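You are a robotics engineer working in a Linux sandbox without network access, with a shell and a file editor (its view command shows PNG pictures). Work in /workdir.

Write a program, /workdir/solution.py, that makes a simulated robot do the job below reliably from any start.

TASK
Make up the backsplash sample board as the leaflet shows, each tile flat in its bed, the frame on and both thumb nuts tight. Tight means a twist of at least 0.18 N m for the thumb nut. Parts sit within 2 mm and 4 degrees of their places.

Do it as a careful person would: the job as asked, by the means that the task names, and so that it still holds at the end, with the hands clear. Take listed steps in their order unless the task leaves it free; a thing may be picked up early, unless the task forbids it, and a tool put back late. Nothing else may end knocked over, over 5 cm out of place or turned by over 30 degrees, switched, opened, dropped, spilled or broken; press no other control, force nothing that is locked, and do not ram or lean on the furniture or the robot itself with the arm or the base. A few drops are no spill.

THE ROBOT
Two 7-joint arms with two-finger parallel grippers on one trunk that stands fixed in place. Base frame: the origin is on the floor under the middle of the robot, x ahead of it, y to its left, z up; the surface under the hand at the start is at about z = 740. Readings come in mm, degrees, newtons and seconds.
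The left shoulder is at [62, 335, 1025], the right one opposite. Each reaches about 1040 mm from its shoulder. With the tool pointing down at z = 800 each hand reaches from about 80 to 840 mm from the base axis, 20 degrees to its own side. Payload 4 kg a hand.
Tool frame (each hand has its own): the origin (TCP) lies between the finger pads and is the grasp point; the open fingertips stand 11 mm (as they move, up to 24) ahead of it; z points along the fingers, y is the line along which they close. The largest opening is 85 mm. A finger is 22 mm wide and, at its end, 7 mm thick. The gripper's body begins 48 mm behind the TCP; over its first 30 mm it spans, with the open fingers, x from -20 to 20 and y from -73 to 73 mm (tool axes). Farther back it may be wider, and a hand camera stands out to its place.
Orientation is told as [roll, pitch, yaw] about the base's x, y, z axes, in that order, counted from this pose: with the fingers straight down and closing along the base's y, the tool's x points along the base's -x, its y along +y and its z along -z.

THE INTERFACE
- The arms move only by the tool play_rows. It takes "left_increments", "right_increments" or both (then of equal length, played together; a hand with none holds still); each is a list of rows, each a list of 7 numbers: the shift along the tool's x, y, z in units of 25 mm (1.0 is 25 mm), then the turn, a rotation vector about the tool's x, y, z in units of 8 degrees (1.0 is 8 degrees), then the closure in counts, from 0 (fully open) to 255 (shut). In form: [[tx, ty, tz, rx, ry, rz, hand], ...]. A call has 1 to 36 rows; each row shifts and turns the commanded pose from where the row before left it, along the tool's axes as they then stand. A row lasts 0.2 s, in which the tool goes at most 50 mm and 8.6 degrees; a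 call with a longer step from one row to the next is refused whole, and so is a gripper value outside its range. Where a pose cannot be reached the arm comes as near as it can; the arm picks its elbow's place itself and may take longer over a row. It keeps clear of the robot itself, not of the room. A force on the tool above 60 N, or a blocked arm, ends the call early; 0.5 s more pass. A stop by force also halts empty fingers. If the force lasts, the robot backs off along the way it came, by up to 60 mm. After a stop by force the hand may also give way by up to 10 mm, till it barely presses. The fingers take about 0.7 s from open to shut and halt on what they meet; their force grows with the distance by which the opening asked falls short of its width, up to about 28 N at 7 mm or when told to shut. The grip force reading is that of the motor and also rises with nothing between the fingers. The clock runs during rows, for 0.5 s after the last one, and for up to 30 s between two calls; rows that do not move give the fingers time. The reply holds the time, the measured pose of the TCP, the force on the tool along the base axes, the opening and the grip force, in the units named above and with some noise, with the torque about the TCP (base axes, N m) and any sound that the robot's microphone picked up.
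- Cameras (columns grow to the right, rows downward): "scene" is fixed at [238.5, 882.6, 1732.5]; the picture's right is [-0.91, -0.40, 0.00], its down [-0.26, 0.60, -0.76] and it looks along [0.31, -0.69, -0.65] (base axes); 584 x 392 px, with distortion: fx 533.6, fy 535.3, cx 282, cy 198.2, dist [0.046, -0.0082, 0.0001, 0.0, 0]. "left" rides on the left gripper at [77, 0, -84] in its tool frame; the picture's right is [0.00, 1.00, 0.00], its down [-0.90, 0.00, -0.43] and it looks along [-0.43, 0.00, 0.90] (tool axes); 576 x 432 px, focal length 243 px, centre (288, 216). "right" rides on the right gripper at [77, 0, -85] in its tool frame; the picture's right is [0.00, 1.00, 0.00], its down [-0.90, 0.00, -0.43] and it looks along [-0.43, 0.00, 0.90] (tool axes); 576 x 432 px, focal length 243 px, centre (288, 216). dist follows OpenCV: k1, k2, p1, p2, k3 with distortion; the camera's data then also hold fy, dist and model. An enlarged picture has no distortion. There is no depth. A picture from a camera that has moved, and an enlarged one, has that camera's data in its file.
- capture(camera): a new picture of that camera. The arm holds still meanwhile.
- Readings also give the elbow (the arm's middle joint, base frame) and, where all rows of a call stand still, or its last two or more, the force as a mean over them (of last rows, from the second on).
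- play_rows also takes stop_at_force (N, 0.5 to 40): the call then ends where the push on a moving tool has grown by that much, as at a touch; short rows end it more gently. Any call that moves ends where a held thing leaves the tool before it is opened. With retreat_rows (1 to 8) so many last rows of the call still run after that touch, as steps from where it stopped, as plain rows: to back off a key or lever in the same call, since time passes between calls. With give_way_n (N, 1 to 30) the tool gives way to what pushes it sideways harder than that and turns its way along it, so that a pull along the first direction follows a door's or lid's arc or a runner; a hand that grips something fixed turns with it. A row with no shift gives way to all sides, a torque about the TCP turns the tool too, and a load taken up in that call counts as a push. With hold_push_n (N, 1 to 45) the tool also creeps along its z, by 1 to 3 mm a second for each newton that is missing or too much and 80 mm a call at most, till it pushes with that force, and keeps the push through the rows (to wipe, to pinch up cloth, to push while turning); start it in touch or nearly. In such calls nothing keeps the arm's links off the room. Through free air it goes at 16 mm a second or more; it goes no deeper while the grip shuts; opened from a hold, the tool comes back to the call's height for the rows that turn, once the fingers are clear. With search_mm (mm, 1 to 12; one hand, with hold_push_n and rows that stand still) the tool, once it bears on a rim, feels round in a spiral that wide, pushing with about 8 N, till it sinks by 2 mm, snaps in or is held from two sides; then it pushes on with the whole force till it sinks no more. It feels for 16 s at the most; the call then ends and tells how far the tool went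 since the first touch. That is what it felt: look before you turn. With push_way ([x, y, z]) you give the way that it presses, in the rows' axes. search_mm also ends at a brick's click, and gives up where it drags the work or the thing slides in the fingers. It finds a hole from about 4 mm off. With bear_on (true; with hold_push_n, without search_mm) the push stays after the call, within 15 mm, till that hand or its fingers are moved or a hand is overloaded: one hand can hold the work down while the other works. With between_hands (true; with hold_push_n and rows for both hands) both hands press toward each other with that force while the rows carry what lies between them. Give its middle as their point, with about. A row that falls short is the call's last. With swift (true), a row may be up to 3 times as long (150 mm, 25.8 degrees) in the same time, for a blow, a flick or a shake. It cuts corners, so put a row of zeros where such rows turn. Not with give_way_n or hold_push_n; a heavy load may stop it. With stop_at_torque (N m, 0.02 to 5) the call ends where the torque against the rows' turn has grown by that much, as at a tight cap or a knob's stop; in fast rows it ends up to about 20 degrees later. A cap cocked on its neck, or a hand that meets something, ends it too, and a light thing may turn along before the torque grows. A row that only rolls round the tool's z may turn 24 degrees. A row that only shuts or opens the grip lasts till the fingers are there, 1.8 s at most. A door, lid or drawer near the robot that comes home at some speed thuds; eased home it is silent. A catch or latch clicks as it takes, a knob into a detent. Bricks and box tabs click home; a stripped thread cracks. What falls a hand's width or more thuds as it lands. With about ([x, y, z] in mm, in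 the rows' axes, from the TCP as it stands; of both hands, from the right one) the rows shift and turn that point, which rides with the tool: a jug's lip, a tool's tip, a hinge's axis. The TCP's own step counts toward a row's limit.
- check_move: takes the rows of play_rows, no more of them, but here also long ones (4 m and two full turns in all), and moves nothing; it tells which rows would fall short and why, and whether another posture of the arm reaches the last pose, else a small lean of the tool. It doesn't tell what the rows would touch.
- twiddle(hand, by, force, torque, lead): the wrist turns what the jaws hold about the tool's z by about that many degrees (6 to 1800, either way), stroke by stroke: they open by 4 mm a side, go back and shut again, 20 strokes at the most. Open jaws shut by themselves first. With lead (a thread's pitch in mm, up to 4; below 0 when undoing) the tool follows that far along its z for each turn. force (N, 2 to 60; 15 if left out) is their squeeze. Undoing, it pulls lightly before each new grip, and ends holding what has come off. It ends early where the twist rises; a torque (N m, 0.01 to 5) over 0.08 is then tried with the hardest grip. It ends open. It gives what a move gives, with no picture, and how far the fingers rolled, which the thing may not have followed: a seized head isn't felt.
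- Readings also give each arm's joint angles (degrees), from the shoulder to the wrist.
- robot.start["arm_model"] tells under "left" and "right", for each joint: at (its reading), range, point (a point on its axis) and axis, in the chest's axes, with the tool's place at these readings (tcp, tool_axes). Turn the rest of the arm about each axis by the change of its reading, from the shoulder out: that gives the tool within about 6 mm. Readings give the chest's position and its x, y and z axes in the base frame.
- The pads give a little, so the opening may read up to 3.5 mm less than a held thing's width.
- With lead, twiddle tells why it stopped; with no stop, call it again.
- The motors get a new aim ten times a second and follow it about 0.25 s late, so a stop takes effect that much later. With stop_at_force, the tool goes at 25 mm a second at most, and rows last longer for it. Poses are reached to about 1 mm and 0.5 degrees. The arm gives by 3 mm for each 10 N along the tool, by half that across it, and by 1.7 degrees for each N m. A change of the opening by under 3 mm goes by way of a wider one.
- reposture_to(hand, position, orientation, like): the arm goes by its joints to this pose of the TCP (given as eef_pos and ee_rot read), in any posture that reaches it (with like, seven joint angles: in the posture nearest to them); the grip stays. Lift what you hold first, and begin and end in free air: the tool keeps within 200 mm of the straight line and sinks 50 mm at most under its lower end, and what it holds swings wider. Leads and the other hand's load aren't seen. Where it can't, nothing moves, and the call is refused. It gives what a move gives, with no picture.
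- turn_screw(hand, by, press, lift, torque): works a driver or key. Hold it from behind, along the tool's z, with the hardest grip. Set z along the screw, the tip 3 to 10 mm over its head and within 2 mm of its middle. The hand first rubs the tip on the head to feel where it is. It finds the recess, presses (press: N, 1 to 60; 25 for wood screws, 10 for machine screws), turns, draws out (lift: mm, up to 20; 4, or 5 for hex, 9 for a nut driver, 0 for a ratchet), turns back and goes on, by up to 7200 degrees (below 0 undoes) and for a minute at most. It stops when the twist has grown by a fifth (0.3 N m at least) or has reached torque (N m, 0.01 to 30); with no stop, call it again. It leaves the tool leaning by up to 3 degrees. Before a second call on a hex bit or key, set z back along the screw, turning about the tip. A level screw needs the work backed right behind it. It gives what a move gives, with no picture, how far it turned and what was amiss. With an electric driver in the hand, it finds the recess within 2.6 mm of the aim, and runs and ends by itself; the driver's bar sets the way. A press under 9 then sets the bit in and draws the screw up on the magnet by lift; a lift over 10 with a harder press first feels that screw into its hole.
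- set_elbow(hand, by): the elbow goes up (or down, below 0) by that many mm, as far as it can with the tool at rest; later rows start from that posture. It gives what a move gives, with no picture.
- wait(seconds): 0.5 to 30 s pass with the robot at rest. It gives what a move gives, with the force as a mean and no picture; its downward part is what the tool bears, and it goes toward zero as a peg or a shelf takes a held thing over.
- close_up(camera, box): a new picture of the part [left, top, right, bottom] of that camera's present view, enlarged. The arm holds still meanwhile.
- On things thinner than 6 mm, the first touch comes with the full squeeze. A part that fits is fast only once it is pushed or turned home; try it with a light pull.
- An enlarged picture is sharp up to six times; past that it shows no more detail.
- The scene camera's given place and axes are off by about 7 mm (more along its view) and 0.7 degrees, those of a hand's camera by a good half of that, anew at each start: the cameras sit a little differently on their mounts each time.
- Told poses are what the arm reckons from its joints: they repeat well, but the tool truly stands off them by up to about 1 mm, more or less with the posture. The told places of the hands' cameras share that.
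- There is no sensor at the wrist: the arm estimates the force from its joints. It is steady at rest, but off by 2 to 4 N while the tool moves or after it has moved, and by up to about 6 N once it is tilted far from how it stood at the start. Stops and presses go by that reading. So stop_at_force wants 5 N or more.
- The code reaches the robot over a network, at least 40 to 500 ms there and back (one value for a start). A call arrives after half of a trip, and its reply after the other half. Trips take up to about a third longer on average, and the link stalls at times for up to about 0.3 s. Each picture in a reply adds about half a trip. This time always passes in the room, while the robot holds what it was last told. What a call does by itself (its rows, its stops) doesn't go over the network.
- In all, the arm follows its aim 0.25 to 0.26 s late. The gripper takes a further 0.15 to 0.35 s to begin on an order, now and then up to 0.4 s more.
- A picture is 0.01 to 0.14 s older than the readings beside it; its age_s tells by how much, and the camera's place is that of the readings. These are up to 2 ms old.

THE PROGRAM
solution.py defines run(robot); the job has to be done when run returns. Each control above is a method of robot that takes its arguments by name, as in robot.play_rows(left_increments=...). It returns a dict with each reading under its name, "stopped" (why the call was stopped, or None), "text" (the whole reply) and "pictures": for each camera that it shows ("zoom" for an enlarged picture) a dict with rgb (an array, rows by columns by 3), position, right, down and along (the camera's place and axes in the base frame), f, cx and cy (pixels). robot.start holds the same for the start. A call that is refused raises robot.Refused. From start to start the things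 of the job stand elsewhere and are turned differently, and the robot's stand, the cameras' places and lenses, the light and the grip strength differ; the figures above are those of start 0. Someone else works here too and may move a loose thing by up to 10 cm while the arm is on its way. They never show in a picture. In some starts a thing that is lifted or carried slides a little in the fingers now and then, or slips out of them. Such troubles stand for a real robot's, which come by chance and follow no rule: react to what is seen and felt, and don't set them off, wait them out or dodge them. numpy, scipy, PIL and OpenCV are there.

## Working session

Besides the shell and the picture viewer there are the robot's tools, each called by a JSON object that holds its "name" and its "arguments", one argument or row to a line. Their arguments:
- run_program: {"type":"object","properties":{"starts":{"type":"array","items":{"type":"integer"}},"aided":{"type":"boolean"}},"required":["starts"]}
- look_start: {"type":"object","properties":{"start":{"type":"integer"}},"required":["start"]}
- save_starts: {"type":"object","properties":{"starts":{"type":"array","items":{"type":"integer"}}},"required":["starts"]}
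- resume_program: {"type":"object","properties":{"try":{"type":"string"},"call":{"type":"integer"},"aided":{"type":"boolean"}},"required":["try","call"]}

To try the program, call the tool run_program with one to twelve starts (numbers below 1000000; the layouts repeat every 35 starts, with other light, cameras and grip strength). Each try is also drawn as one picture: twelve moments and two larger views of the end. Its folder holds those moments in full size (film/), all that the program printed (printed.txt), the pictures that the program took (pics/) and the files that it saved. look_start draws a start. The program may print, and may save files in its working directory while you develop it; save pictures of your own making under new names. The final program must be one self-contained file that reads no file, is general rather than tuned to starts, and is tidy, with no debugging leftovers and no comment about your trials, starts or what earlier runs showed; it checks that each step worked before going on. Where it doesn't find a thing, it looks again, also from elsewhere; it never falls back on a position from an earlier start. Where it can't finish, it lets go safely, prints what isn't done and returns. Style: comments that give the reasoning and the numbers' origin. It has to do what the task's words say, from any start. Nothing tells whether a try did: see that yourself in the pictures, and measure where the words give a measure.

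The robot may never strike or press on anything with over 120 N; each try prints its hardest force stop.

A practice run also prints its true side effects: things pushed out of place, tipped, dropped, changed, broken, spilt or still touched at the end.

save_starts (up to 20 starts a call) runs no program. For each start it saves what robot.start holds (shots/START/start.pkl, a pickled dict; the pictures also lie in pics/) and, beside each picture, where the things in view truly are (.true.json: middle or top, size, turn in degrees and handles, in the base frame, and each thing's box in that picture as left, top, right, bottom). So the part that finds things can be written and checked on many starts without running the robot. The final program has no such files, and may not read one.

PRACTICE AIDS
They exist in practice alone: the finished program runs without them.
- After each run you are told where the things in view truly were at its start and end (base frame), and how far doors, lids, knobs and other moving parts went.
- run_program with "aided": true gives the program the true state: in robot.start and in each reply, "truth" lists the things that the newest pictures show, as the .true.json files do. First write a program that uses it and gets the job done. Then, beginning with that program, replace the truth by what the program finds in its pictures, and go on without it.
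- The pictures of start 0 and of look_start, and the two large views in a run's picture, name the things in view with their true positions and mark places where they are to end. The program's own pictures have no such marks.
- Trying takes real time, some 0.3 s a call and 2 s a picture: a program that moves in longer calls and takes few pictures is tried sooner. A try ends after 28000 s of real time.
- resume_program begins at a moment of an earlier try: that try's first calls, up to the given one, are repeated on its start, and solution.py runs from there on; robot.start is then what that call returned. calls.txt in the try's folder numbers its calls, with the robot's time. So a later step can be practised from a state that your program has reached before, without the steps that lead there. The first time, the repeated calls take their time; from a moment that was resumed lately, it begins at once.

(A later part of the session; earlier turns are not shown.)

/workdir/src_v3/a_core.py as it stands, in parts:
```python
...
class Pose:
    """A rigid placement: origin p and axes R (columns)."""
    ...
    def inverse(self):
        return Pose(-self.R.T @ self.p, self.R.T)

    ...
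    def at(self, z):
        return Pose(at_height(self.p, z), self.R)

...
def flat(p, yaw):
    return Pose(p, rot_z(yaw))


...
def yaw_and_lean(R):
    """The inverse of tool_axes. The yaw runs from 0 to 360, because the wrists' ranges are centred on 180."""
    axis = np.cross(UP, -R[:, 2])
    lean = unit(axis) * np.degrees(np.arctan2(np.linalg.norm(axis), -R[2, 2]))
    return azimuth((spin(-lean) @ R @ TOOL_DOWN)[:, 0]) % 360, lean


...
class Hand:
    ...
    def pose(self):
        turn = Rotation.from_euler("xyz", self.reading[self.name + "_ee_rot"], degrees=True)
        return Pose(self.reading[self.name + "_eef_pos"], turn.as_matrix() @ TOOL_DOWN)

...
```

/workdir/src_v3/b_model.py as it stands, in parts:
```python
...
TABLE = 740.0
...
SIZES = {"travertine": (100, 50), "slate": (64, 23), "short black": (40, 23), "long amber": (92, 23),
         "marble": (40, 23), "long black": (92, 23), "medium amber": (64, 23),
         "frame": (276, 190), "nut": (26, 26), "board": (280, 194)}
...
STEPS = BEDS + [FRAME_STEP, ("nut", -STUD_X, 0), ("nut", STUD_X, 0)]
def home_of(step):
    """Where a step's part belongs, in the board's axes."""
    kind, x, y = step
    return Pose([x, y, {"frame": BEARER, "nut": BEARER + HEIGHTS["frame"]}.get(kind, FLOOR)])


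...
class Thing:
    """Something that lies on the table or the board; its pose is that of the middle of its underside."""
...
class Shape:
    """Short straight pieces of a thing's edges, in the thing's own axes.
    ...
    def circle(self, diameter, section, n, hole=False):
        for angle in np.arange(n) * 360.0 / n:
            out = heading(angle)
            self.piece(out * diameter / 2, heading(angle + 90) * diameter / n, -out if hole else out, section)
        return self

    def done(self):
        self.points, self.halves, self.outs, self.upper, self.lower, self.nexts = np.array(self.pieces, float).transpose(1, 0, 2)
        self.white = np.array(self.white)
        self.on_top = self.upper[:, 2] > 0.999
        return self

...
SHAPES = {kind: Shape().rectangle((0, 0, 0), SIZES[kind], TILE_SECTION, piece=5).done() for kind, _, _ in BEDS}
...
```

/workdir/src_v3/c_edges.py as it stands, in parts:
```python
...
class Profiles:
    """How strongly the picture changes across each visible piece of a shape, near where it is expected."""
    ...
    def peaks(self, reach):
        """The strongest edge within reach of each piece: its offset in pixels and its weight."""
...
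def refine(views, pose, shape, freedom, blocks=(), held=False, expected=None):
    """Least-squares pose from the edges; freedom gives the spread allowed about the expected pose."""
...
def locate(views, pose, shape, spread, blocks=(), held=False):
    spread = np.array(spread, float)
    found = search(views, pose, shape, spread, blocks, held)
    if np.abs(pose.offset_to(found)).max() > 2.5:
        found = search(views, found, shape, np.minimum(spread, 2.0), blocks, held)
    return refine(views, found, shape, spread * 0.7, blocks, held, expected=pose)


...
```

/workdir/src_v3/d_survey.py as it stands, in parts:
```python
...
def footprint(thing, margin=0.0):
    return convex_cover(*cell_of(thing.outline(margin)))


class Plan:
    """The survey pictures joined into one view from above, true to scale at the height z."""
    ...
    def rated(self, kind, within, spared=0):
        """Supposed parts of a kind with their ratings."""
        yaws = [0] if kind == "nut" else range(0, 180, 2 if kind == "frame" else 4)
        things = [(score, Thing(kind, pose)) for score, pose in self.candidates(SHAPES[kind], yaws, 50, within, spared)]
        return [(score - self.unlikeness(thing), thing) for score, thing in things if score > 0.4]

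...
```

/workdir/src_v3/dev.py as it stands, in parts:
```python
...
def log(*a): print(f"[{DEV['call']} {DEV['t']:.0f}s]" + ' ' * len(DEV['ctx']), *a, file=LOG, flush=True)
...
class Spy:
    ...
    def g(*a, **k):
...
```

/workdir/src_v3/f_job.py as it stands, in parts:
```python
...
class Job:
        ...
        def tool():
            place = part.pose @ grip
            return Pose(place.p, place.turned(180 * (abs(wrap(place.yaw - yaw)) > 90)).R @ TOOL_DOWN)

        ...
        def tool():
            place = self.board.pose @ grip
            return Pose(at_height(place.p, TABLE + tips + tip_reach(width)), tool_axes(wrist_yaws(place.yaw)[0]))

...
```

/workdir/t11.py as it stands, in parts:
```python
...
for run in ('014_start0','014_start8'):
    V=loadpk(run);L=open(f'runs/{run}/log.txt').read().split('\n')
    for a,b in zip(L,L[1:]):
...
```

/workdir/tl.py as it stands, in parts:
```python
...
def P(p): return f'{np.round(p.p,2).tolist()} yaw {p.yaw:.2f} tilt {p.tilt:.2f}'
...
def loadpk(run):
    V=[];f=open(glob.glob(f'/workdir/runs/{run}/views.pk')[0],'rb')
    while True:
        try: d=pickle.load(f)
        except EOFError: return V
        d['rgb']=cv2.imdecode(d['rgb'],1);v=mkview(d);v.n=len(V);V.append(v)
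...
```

View /workdir/pics/s.png

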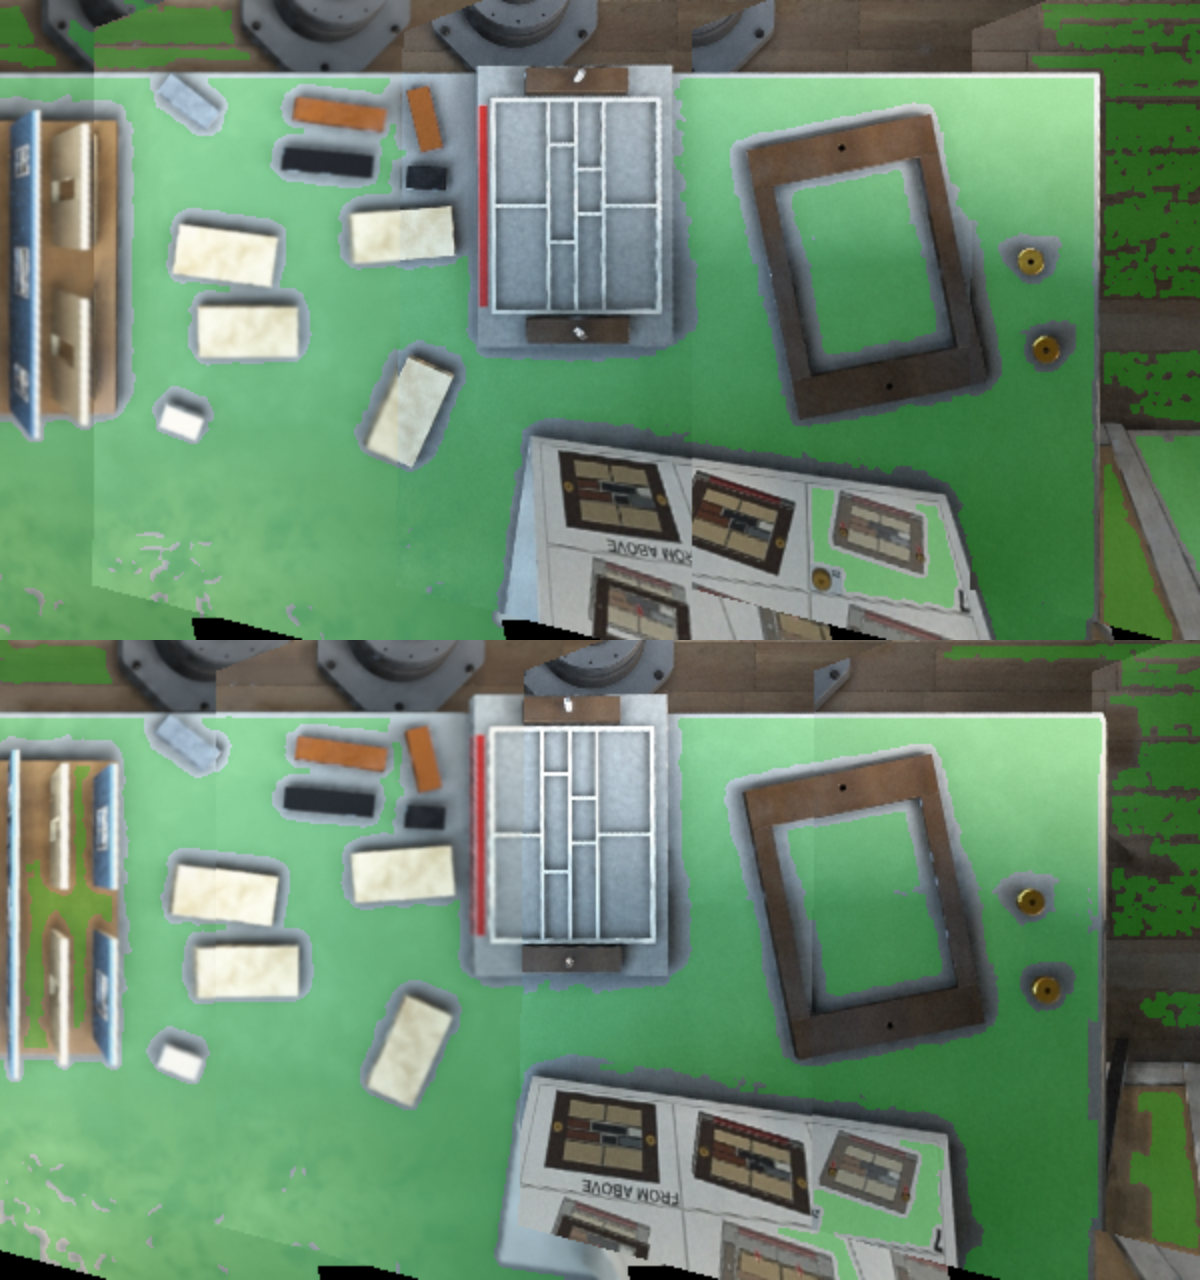

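```bash
cd /workdir; cp -r src src_v3; cat ed.py; cat t9.py
```

```text
def sub(path, pairs):
    s=open(path).read()
    for a,b in pairs:
        if isinstance(a,tuple):
            i=s.index(a[0]); j=s.index(a[1],i) if a[1] else len(s); s=s[:i]+b+s[j:]
        else:
            assert s.count(a)==1,(a,s.count(a)); s=s.replace(a,b)
    open(path,'w').write(s)
from tl import *
import lay
class FakeHand:
    def __init__(s,n): s.name=n;s.side=1 if n=='left' else -1;s.shoulder=np.array([62,335*s.side,1025.]);s.load=None
def kind_of(t,seen):
    n=t['name'];l=t['size'][0]
    if 'trav' in n: return 'travertine'
    for k in('frame','nut','board','slate','marble'):
        if k in n: return k
    if 'glass' in n: return {40:'short black',64:'medium amber'}.get(l) or ('long amber' if 'long amber' not in seen else 'long black')
class Mock(Job):
    def __init__(s,T,rng):
        s.left,s.right=s.hands=[FakeHand('left'),FakeHand('right')];s.layout=Layout(s.hands);s.done=[];s.set_down=None;s.astray=[];s.doubts=[];s.acts=[];s.moved=np.zeros(3)
        ks=[];s.rng=rng
        for t in T:
            k=kind_of(t,ks);ks.append(k)
            if k=='board': s.layout.board=Thing(k,tp(t))
            elif k: s.layout.parts.append(Thing(k,tp(t).shifted(np.r_[rng.normal(0,1.2,2),0])))
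        if int(sys.argv[1])>=1000:
            old=list(s.layout.parts); ys=[p.pose.p[1] for p in old if p.kind not in('frame','nut')]; xs=min(p.outline()[:,0].min() for p in old+[s.board])
            sh=np.r_[0,rng.uniform(-40,40),0]
            for p in old+[s.board]: p.pose=p.pose.shifted(sh)
            new=[p for p in old if p.kind in('frame','nut')]
            for p in old:
                if p in new: continue
                for _ in range(3000):
                    p.pose=flat([rng.triangular(520,560,950),rng.uniform(min(ys)-30,s.board.pose.p[1]+50)+sh[1],740],rng.uniform(0,180))
                    if p.outline()[:,0].min()>max(xs,510) and all(p.gap(q)>18 for q in new+[s.board]) and not(p.pose.p[0]>800 and abs(p.pose.p[1]-s.board.pose.p[1])<230): break
                new.append(p)
        need=[st[0] for st in STEPS]
        for p in s.layout.parts: need.remove(p.kind)
        s.missing=need
        pts=np.concatenate([t.outline(-12) for t in s.layout.parts+[s.board]])
        X,Y=(CORNER+CELL*np.stack(np.indices(CELLS),-1)).transpose(2,0,1)
        front=546 if pts[:,0].min()>545 else 496
        s.layout.add_table((X>front)&(Y>pts[:,1].min())&(Y<pts[:,1].max())&~((X>s.board.outline()[:,0].max()+25)&(X>815)&(abs(Y-s.board.pose.p[1])<200)))
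    def pick(s,h,p,g,yaw=None): assert in_reach(h,p.pose(g.p),-1); s.layout.parts.remove(p); s.acts.append(h.name[0].upper()+(f'[{g.p[0]:.0f}]' if g.p[0] else ''))
    def transfer(s,hand,part,place): s.acts.append('e' if s.ctx!='h' else 'h'); part.pose=place.shifted(np.r_[s.rng.normal(0,1,2),0])
    def hand_over(s,part,hands): s.ctx='h'; Job.hand_over(s,part,hands)
    def slide(s,hand,part,sh): s.acts.append(f'd({part.kind[:2]}{np.linalg.norm(sh):.0f})'); part.pose=flat(part.pose.p+sh+np.r_[s.rng.normal(0,1.5,2),0],part.pose.yaw+s.rng.normal(0,1 if part.kind=='frame' else 4))
    def clear_away(s,b,kc,depth=0):
        if sys.argv[2:]: print(depth,[(p.kind,p.pose.p[:2].round(),len(s.layout.able(p))) for p in b],[(z.kind,z.pose.p[:2].round()) for z in kc[-1:]])
        s.ctx='e'; Job.clear_away(s,b,kc,depth)
    def pull_board(s,sh): s.acts.append(f'B{sh[:2].astype(int).tolist()}'); s.board.pose=flat(s.board.pose.p+sh+np.r_[s.rng.normal(0,2,2),0],s.board.pose.yaw+s.rng.normal(0,2)); s.moved+=sh; s.acts.append(f'o{-5-s.layout.edge_room(s.board,(0,0,0)):.0f} ')
    lay_tile=put_frame=put_nut=lambda s,h,st:setattr(s,'set_down',Thing(st[0],s.home(st)))
    check_tile=check_frame=check_nut=lambda s,st:None
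for n in (map(int,sys.argv[2:]) if sys.argv[2:] else range(35)):
    t0=time.time();m=Mock(lay.things(n),np.random.default_rng(n+int(sys.argv[1])))
    try:
        for i in range(100):
            ahead=[st for st in STEPS if st not in m.done]
            if not ahead: break
            if ahead[0][0] in m.missing and not [p for p in m.layout.parts if p.kind==ahead[0][0]] and not m.set_down: m.done.append(ahead[0]);m.acts.append('-');continue
            m.advance(ahead[0])
        else: m.acts.append('LOOP')
    except Trouble as t: m.acts.append(f'TROUBLE {t}')
    print(n,''.join(m.acts),round(np.linalg.norm(m.moved)),f'{time.time()-t0:.1f}s')
```

```bash
cd /workdir; cat > t24.py <<'E'
from tl import *
import re
# where did the tile end, in board axes; how high were the tips meant to be above the felt height
for run in sys.argv[1:]:
    V=loadpk(run); L=open(f'runs/{run}/log.txt').read().split('\n')
    for i,v in enumerate(V[:-1]):
        d=v.d; n=V[i+1]
        if not d['load'] or n.d['load'] or 'check_tile' not in n.tag: continue
        k=d['load']; g=v.tool@Pose(*d['gripped'])
        T=[t for t in n.d['truth'] if abs(t['size'][0]-SIZES[k][0])<1.5 and abs(t['size'][1]-SIZES[k][1])<1.5]
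        t1=min(T,key=lambda t:np.linalg.norm(np.array(t['centre'])-g.p))
        b1=[t for t in n.d['truth'] if 'board' in t['name']][0]
        step=STEPS[len(d['done'])]; Bb=Pose(*n.d['board'])
        B=flat([*b1['centre'][:2],740],Bb.yaw); e=(B@home_of(step)).inverse()(np.array(t1['centre'],float))
        calls=[(int(l[1:l.index(' ')]),l) for l in L if l.startswith('[')]
        pr=[float(l.split()[-1]) for c,l in calls if c>n.d['call'] and ' press ' in l]; pr=[p for p in pr if p<1][:2]
        se=[l[l.index('settled')+8:] for c,l in calls if c>=d['call'] and 'settled' in l][:1]
        if t1['tilt'] or '-a' in run: print(run[4:],d['hand'][0],f'{k:13s}',step[1:],'end',np.round(e[:2],1),'tilt',t1['tilt'],'clear',pr and round(Bb.p[2]+.5-740-np.mean(pr),1),se,'yaw',round(yaw_and_lean(v.tool.R)[0]),round(Bb.yaw))
        else: OK=globals().setdefault('OKS',[]); OK.append((pr and Bb.p[2]+.5-740-np.mean(pr) or 0,abs(step[2])<20 or step[2]<0))
a=np.array(OKS); print(np.round(np.sort(a[a[:,1]>0,0]),1))
E
python3 t24.py 016_start{5,6,8,20,21,22,26,27}
```

```text
start5 r travertine    (52, -54) end [0. 0.] tilt 5 clear 0.4 ['[ 0.03 -0.03 -0.34 -0.25  0.08  0.12]'] yaw 181 0
start8 l short black   (-14, 13.5) end [-0.8 -3.2] tilt 12 clear -0.8 ['[-0.41 -0.64  0.11  0.43  0.25  0.05]'] yaw 91 91
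start8 l marble        (-82, -13.5) end [ 0.6 -1.6] tilt 12 clear -1.0 ['[ 0.   -0.13 -0.71  0.39 -0.1   0.12]'] yaw 91 91
start8 l long black    (-12, -13.5) end [-0.3 -1.2] tilt 11 clear [] ['[ 0.02 -0.33 -0.12  0.27  0.09  0.18]'] yaw 91 91
start21 r marble        (-82, -13.5) end [ 0.1 -2. ] tilt 12 clear -0.3 ['[ 0.15  0.22  0.31  0.   -0.12 -0.1 ]'] yaw 192 12
start21 r travertine    (-52, -54) end [ 0.4 -1.5] tilt 5 clear -0.3 ['[ 0.12  0.19  0.42 -0.09 -0.25 -0.07]'] yaw 192 12
start26 r long amber    (56, 13.5) end [ 0.1 -1.7] tilt 12 clear -0.5 ['[ 0.52 -0.63  0.44  0.45 -0.23  0.26]'] yaw 95 94
start27 l travertine    (-52, 54) end [1.7 1.3] tilt 2 clear -0.3 ['[ 0.05 -0.29  0.47  0.03 -0.16 -0.1 ]'] yaw 176 176
[-1.  -0.7 -0.6 -0.5 -0.5 -0.4 -0.4 -0.4 -0.4 -0.3 -0.3 -0.3 -0.3 -0.3 -0.3 -0.2 -0.2 -0.2 -0.1 -0.1 -0.1 -0.1 -0.1 -0.1 -0.1 -0.  -0.  -0.  -0.  -0.  -0.   0.1  0.1  0.1  0.2  0.2  0.3  0.3  0.3
  0.3  0.4  0.4  0.4  0.5  0.5  0.7  0.8  0.8  0.8  0.9  0.9  1.2  1.7  1.8]
```

```bash
cd /workdir; python3 - <<'E'
from tl import *
V=loadpk('016_start22')
print([t for t in V[140].d['truth'] if 'nut' in t['name']][0])
v=V[140]
hole=Shape().circle(6.6,[(0,14)],12,hole=True).done()
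best=[]
for dc in (14,14.5,15,15.5,16):
  for zc in (8.5,9,9.5,10,10.5):
    for dh in (24.5,25,25.5,26):
      sh=Shape().circle(dh,[(0,zc)],24).circle(dc,[(0,14)],16).circle(6.6,[(0,14)],12,hole=True).done()
      f=refine([v],locate([v],flat([591,102,739],0),sh,(3,3,2,.3,.3,0)).pose,sh,(1,1,1,.3,.3,0))
      p=Profiles(v,f.pose,sh,.5);o,w=p.peaks(.5)
      best.append((f.count,-round(float(np.mean(np.abs(o/p.scale)[w>.3])),3),dc,zc,dh,P(f.pose)))
for b in sorted(best)[::-1][:6]: print(b)
_,_,dc,zc,dh,_=max(best)
sh=Shape().circle(dh,[(0,zc)],24).circle(dc,[(0,14)],16).circle(6.6,[(0,14)],12,hole=True).done()
ims=[]
for i,p in ((140,[591,102,740]),(154,[598,84,740]),(133,[591,102,740]),(147,[598,84,740])):
    for s in (sh,SHAPES['nut']):
        f=locate([V[i]],flat(p,0),s,(10,10,2,.4,.4,0));print(i,P(f.pose),f.support,f.count)
E
```

```text
{'name': 'thumb nut', 'centre': [591.0, 102.0, 747.0], 'size': [26.0, 25.0, 14.0], 'yaw': 107.0, 'tilt': 180, 'foot_top_z': [740.0, 755.0]}
(52, -0.035, 16, 9, 26, '[590.62, 101.13, 738.54] yaw -0.00 tilt 0.51')
(52, -0.053, 16, 8.5, 26, '[590.23, 101.16, 738.4] yaw 0.00 tilt 0.63')
(52, -0.058, 15.5, 9, 25, '[593.57, 100.83, 744.09] yaw -0.00 tilt 0.21')
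(52, -0.065, 16, 9, 25.5, '[591.99, 100.99, 741.1] yaw -0.00 tilt 0.41')
(52, -0.075, 15.5, 9.5, 25, '[593.82, 100.82, 743.98] yaw -0.00 tilt 0.76')
(52, -0.081, 16, 9.5, 25.5, '[592.23, 100.97, 741.02] yaw -0.00 tilt 1.10')
140 [590.59, 101.12, 738.52] yaw -0.00 tilt 0.39 1.0 52
140 [596.68, 100.53, 744.94] yaw -0.00 tilt 0.16 0.7777777777777778 28
154 [597.46, 82.51, 742.5] yaw 0.00 tilt 0.34 0.5192307692307693 27
154 [597.24, 82.61, 738.74] yaw 0.00 tilt 0.04 0.9166666666666666 33
133 [590.36, 101.73, 738.07] yaw 0.00 tilt 0.12 0.75 39
133 [592.05, 99.28, 741.29] yaw -0.00 tilt 0.03 0.4444444444444444 16
147 [596.86, 83.3, 737.9] yaw -0.00 tilt 0.04 0.4423076923076923 23
147 [596.72, 83.78, 739.97] yaw 0.00 tilt 0.02 0.3611111111111111 13
```

```bash
cd /workdir; python3 - <<'E'
from tl import *
V=loadpk('016_start22')
for d,z,z0 in ((26,12.5,5),(25.5,12.8,5),(25.5,11,3),(26,9,0)):
  for sec in ([(0,z)],[(0,z),(0,z0)]):
    sh=Shape().circle(d,sec,24).circle(6.6,[(0,14)],12,hole=True).done()
    o=[]
    for i,p in (([133,134],[591,102,740]),([147,148],[598,84,740])):
        f=locate([V[k] for k in i],flat(p,0),sh,(6,6,8,1,1,0));o.append(f'{P(f.pose)} s{f.support:.2f} n{f.count}')
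    print(d,sec,*o)
for idx,c in (([133,134],[631,9,781]),([147,148],[596,101,763])):
    lost=Thing('nut',flat(c,0));near = footprint(Thing("near", lost.pose.at(TABLE), (220, 220)))
    for k in idx:
      for height in (2,22):
        plan = Plan([V[k]], TABLE + height + lost.height)
        print(k,height,[(round(float(r),2),t.pose.p[:2].tolist()) for r,t in sorted(plan.rated('nut',near,spared=1),key=lambda p:-p[0])[:3]])
E
```

```text
26 [(0, 12.5)] [590.14, 102.36, 733.47] yaw 0.01 tilt 1.19 s0.71 n51 [597.11, 83.46, 735.72] yaw -0.00 tilt 0.26 s0.65 n47
26 [(0, 12.5), (0, 5)] [589.12, 104.11, 728.66] yaw 0.00 tilt 0.75 s0.72 n55 [596.94, 83.38, 735.65] yaw -0.00 tilt 0.85 s0.60 n43
25.5 [(0, 12.8)] [589.89, 102.89, 732.3] yaw -0.00 tilt 0.22 s0.54 n39 [597.21, 83.56, 738.5] yaw -0.00 tilt 0.04 s0.61 n44
25.5 [(0, 12.8), (0, 5)] [589.54, 103.39, 730.88] yaw -0.00 tilt 0.26 s0.74 n53 [596.98, 83.46, 738.42] yaw -0.00 tilt 1.05 s0.62 n45
25.5 [(0, 11)] [590.15, 102.49, 735.29] yaw 0.00 tilt 0.29 s0.61 n44 [597.22, 83.56, 740.4] yaw -0.00 tilt 0.08 s0.60 n43
25.5 [(0, 11), (0, 3)] [589.85, 103.03, 733.88] yaw 0.00 tilt 0.70 s0.74 n53 [597.01, 83.47, 740.3] yaw -0.00 tilt 1.07 s0.60 n43
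26 [(0, 9)] [590.2, 102.32, 736.88] yaw 0.01 tilt 1.50 s0.81 n58 [597.11, 83.47, 739.28] yaw -0.00 tilt 0.51 s0.61 n44
26 [(0, 9), (0, 0)] [588.83, 104.48, 731.75] yaw 0.02 tilt 1.84 s0.74 n56 [596.98, 83.4, 739.21] yaw -0.00 tilt 0.94 s0.58 n42
133 2 [(0.85, [592.0, 100.0]), (0.44, [710.0, -24.0]), (0.32, [586.0, -82.0])]
133 22 [(0.84, [598.0, 92.0]), (0.45, [706.0, -22.0]), (0.34, [592.0, -76.0])]
134 2 [(0.86, [592.0, 100.0]), (0.44, [716.0, -26.0]), (0.35, [584.0, 114.0])]
134 22 [(0.86, [594.0, 96.0]), (0.44, [706.0, -20.0]), (0.44, [686.0, -100.0])]
147 2 [(0.86, [598.0, 84.0]), (0.44, [590.0, 98.0])]
147 22 [(0.85, [600.0, 84.0]), (0.45, [592.0, 98.0])]
148 2 [(0.86, [598.0, 84.0]), (0.43, [584.0, 92.0])]
148 22 [(0.85, [598.0, 82.0]), (0.46, [590.0, 96.0]), (0.35, [486.0, 98.0])]
```

```bash
cd /workdir; ls; wc -l src/*; cat build.sh; cat src/a_core.py
```

```text
ba0.py
ba1.py
build.sh
cands.pkl
ed.py
exp1.py
exp2.py
exp3.py
lay.py
lib0.py
mont.py
mounts11.pkl
pics
q0.pkl
runs
sheet.py
shots
solution.py
src
src_old
src_v1
src_v2
src_v3
start0
sv.py
t1.py
t10.py
t11.py
t12.py
t13.py
t14.py
t15.py
t16.py
t17.py
t18.py
t19.py
t2.py
t20.py
t21.py
t22.py
t23.py
t24.py
t3.py
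t4.py
t5.py
t6.py
t7.py
t8.py
t9.py
tab.py
tl.py
  298 src/a_core.py
  194 src/b_model.py
  163 src/c_edges.py
  197 src/d_survey.py
   99 src/dev.py
  217 src/e_plan.py
  736 src/f_job.py
 1904 total
#!/bin/bash
cd /workdir
if [ "$1" = final ]; then cat src/[a-z]_*.py > solution.py; else cat src/[a-z]_*.py src/dev.py $1 > solution.py; fi
python3 -m pyflakes solution.py 2>/dev/null | head; python3 -c "import ast;ast.parse(open('solution.py').read())"
cd /tmp && python3 -c "import runpy;runpy.run_path(\"/workdir/solution.py\")"
"""Makes up the backsplash sample board: ten tiles in the leaflet's order, the frame, two thumb nuts.

Everything is measured with the hand cameras, by fitting the parts' known edges to the pictures. The job runs as a
loop of single actions, each planned afresh from what lies where. When a check fails, the hands let go, the table is
surveyed again and the loop goes on from what is then seen. Lengths are in mm, angles in degrees.
"""

from contextlib import suppress
from copy import copy

import cv2
import numpy as np
from scipy.optimize import least_squares
from scipy.spatial.transform import Rotation


class Trouble(Exception):
    """A step did not work out; the caller may look again and retry."""


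# ---------------------------------------------------------------- geometry

UP = np.array([0.0, 0.0, 1.0])
TOOL_DOWN = np.diag([-1.0, 1.0, -1.0])  # the tool's axes at roll, pitch and yaw 0


def unit(v):
    v = np.asarray(v, float)
    return v / max(np.linalg.norm(v), 1e-9)


def spin(vector):
    """Rotation matrix of a rotation vector."""
    return Rotation.from_rotvec(np.radians(np.asarray(vector, float))).as_matrix()


def rot_z(degrees):
    return spin([0, 0, degrees])


def heading(degrees):
    return np.array([np.cos(np.radians(degrees)), np.sin(np.radians(degrees)), 0.0])


def azimuth(v):
    return float(np.degrees(np.arctan2(v[1], v[0])))


def wrap(degrees, period=360.0):
    return (degrees + period / 2) % period - period / 2


def at_height(p, z):
    return np.array([p[0], p[1], z], float)


def gap_xy(a, b):
    return np.linalg.norm((np.asarray(a) - b)[..., :2], axis=-1)


class Pose:
    """A rigid placement: origin p and axes R (columns)."""

    def __init__(self, p, R=None):
        self.p = np.array(p, float)
        self.R = np.eye(3) if R is None else np.array(R, float)

    def __matmul__(self, other):
        return Pose(self.p + self.R @ other.p, self.R @ other.R)

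    def __call__(self, points):
        return np.asarray(points, float) @ self.R.T + self.p

    def inverse(self):
        return Pose(-self.R.T @ self.p, self.R.T)

    def turned(self, degrees):
        """Turned about its own z."""
        return Pose(self.p, self.R @ rot_z(degrees))

    def shifted(self, by):
        return Pose(self.p + by, self.R)

    def raised(self, by):
        return self.shifted(UP * by)

    def at(self, z):
        return Pose(at_height(self.p, z), self.R)

    def nudged(self, q):
        """Shifted by q[:3] and turned by q[3:] in its own axes."""
        return self @ Pose(q[:3], spin(q[3:6]))

    def offset_to(self, other):
        """The inverse of nudged."""
        d = self.inverse() @ other
        return np.r_[d.p, np.degrees(Rotation.from_matrix(d.R).as_rotvec())]

    @property
    def yaw(self):
        return azimuth(self.R[:, 0])

    @property
    def tilt(self):
        return float(np.degrees(np.arccos(min(1.0, abs(self.R[2, 2])))))


ORIGIN = Pose([0, 0, 0])


def flat(p, yaw):
    return Pose(p, rot_z(yaw))


def tool_axes(yaw, lean=(0, 0, 0)):
    """Fingers down, turned by yaw, then leant by a level rotation vector."""
    return spin(lean) @ rot_z(yaw) @ TOOL_DOWN


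def yaw_and_lean(R):
    """The inverse of tool_axes. The yaw runs from 0 to 360, because the wrists' ranges are centred on 180."""
    axis = np.cross(UP, -R[:, 2])
    lean = unit(axis) * np.degrees(np.arctan2(np.linalg.norm(axis), -R[2, 2]))
    return azimuth((spin(-lean) @ R @ TOOL_DOWN)[:, 0]) % 360, lean


# ---------------------------------------------------------------- the hands and their cameras

# The hand camera as the robot's data give it: its place on the tool, looking 25.5 degrees towards the fingers.
CAMERA_PITCH = np.radians(25.5)
MOUNT = Pose([77, 0, -85], np.array([[0, 1, 0],
                                     [-np.cos(CAMERA_PITCH), 0, -np.sin(CAMERA_PITCH)],
                                     [-np.sin(CAMERA_PITCH), 0, np.cos(CAMERA_PITCH)]]).T)
PICTURE = np.array([576.0, 432.0])


def camera_pose(picture):
    u, _, vt = np.linalg.svd(np.array([picture[k] for k in ("right", "down", "along")], float).T)
    return Pose(picture["position"], u @ vt)


class View:
    """One picture with the pose of the camera and of the tool that carries it."""

    def __init__(self, picture, tool, mount, opening):
        self.rgb = np.asarray(picture["rgb"])
        # The darks are lifted, so that an edge counts alike in sun and shade.
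        self.tones = cv2.GaussianBlur(128 * np.log1p(self.rgb.astype(np.float32) / 40), (0, 0), 0.7)
        self.f = float(picture["f"])
        self.centre = np.array([picture["cx"], picture["cy"]], float) - 0.5
        self.tool = tool
        self.camera = tool @ mount
        self.opening = opening

    def project(self, points, camera=None):
        q = (camera or self.camera).inverse()(points)
        return self.centre + self.f * q[..., :2] / np.maximum(q[..., 2:], 1.0)

    def inside(self, uv, margin):
        return ((uv > margin) & (uv < np.array(self.rgb.shape[1::-1]) - 1 - margin)).all(-1)

    def middle_at(self, z):
        """Where the middle of the picture meets the level z."""
        ray = self.camera.R @ np.r_[(np.array(self.rgb.shape[1::-1]) / 2 - self.centre) / self.f, 1]
        return self.camera.p + ray * (z - self.camera.p[2]) / ray[2]


class Hand:
    """One arm, moved by absolute poses. aim mirrors the robot's commanded pose, from which the rows count."""

    def __init__(self, robot, name):
        self.robot, self.name = robot, name
        self.side = 1 if name == "left" else -1
        self.reading = robot.start
        chest = Pose(robot.start["chest position"], np.array(robot.start["chest axes"], float).T)
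        self.shoulder = chest(robot.start["arm_model"][name]["point"][1])
        self.aim = self.pose
        self.closure = 0
        self.mount = MOUNT
        picture = robot.start["pictures"][name]
        self.f = float(picture["f"])
        # A picture's camera pose tells the tool's pose more finely than the readings, but with a steady offset.
        self.bias = self.pose.p - (camera_pose(picture) @ MOUNT.inverse()).p
        self.load = None  # the part in the fingers; its pose stays that from which it was picked
        self.gripped = self.held = None  # its pose in the tool's axes: as it was gripped, and as it was last seen

    @property
    def pose(self):
        turn = Rotation.from_euler("xyz", self.reading[self.name + "_ee_rot"], degrees=True)
        return Pose(self.reading[self.name + "_eef_pos"], turn.as_matrix() @ TOOL_DOWN)

    @property
    def opening(self):
        return float(self.reading[self.name + "_opening"])

    @property
    def tips(self):
        """The height of the fingertips."""
        return self.pose([0, 0, tip_reach(self.opening)])[2]

    @staticmethod
    def waypoints(start, goal, step, turn=8.0, ease=True):
        """Poses along a straight way, at most step and turn apart; the yaw never passes the wrist's stop."""
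        (yaw0, lean0), (yaw1, lean1) = yaw_and_lean(start.R), yaw_and_lean(goal.R)
        rows = max(np.linalg.norm(goal.p - start.p) / step, (abs(yaw1 - yaw0) + np.linalg.norm(lean1 - lean0)) / turn)
        pace = np.ones(max(1, int(np.ceil(rows))))
        if ease and rows > 1:
            pace = np.r_[0.35, 0.7, pace[1:], 0.7, 0.35]
        return [Pose(start.p + s * (goal.p - start.p), tool_axes(yaw0 + s * (yaw1 - yaw0), lean0 + s * (lean1 - lean0)))
                for s in np.cumsum(pace) / pace.sum()]

    def play(self, poses, **options):
        """Run through these poses, a row each. Returns why the robot stopped, if it did."""
        for first in range(0, len(poses), 36):
            way = [self.aim] + poses[first:first + 36]
            steps = [a.offset_to(b) for a, b in zip(way, way[1:])]
            rows = [np.r_[q[:3] / 25, q[3:] / 8].tolist() + [self.closure] for q in steps]
            self.reading = self.robot.play_rows(**{self.name + "_increments": rows}, **options)
            self.aim = way[-1]
            if self.reading["stopped"]:
                # The robot leaves its commanded pose on the rows' line, as far along as the tool got.
                now = self.pose
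                line = [a.nudged(q * s) for a, q in zip(way, steps) for s in np.linspace(0, 1, 11)]
                nearest = min(line, key=lambda pose: np.linalg.norm(pose.offset_to(now)))
                self.aim = nearest if np.linalg.norm(nearest.offset_to(now)) < 2 else now
                return self.reading["stopped"]
        return None

    def follow(self, poses):
        stopped = self.play(poses)
        if stopped:
            raise Trouble(f"the {self.name} arm {stopped}")

    def go(self, *goals, step=45.0, turn=8.0):
        """Move through free air, by straight ways."""
        for _ in range(3):
            self.follow([pose for a, b in zip((self.aim,) + goals, goals) for pose in self.waypoints(a, b, step, turn)])
            if np.abs(self.aim.offset_to(self.pose)).max() < 1.6:
                return
            # Joint friction accounts for less than that, so the commanded pose was not where it was thought to be.
            self.aim, goals = self.pose, goals[-1:]
        if np.abs(goals[-1].offset_to(self.pose)).max() > 4:
            raise Trouble(f"the {self.name} arm cannot reach its goal")

    def settle(self, goal, within=0.3, tries=4):
        """Joint friction leaves the tool some 0.5 mm short, so the aim is led on by part of what is missing.

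        A lean of some tenths of a degree is left alone: a wrist joint that breaks free throws the tool by a millimetre.
        """
        for attempt in range(tries):
            miss = self.pose.offset_to(goal) * [1, 1, 1, 0, 0, 1]
            if np.abs(miss * [1, 1, 0.4, 0, 0, 0.8]).max() <= within * (1 + 0.15 * attempt):
                break
            self.play([self.aim.nudged(0.65 * miss)])

    def feel(self, lowest, expected=-np.inf, step=2.0, along=UP):
        """Go down gently till the tool bears on something, at most to the TCP height lowest. Tells whether it bears.

        The force reading wanders by some newtons, so a stop above the expected height counts only when it repeats.
        """
        last, end = np.inf, self.aim.shifted(along * (lowest - self.aim.p[2]) / along[2])
        while self.play(self.waypoints(self.aim, end, step, ease=False), stop_at_force=6):
            height = self.pose.p[2]
            if height < expected or height > last - 0.7:
                return True
            last = height
        # An outstretched arm is so soft that the force may stay under the stop, but the tool then hangs back.
        return self.pose.p[2] > lowest + 3

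    def grip(self, closure):
        self.closure = closure
        self.play([self.aim])

    def unwind(self, pose):
        """Go by the joints to an elbow-up posture whose last joint is mid-range at yaw 180."""
        bearing = azimuth(pose.p - self.shoulder)
        like = [-self.side * bearing, 30, 0, 75, 0, 75, self.side * (180 + bearing - yaw_and_lean(pose.R)[0])]
        turn = Rotation.from_matrix(pose.R @ TOOL_DOWN).as_euler("xyz", degrees=True)
        self.reading = self.robot.reposture_to(hand=self.name, position=pose.p.tolist(), orientation=turn.tolist(),
                                               like=[float(v) for v in like])
        self.aim = self.pose

    def look(self, points=None):
        """A picture, enlarged as far as it can be with these points in it; past six times it would gain nothing."""
        box = None
        if points is not None:
            q = (self.pose @ self.mount).inverse()(points)
            uv = np.clip(PICTURE / 2 + self.f * q[:, :2] / np.maximum(q[:, 2:], 1.0), 0, PICTURE)
            share = max(1 / 6, (np.ptp(uv, axis=0) / PICTURE).max())
            if share < 0.9:
                half = share * PICTURE / 2
                middle = np.clip((uv.min(0) + uv.max(0)) / 2, half, PICTURE - half)
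                box = [int(round(v)) for v in np.r_[middle - half, middle + half]]
        if box:
            picture = self.robot.close_up(camera=self.name, box=box)["pictures"]["zoom"]
        else:
            picture = self.robot.capture(camera=self.name)["pictures"][self.name]
        return View(picture, (camera_pose(picture) @ MOUNT.inverse()).shifted(self.bias), self.mount, self.opening)
```

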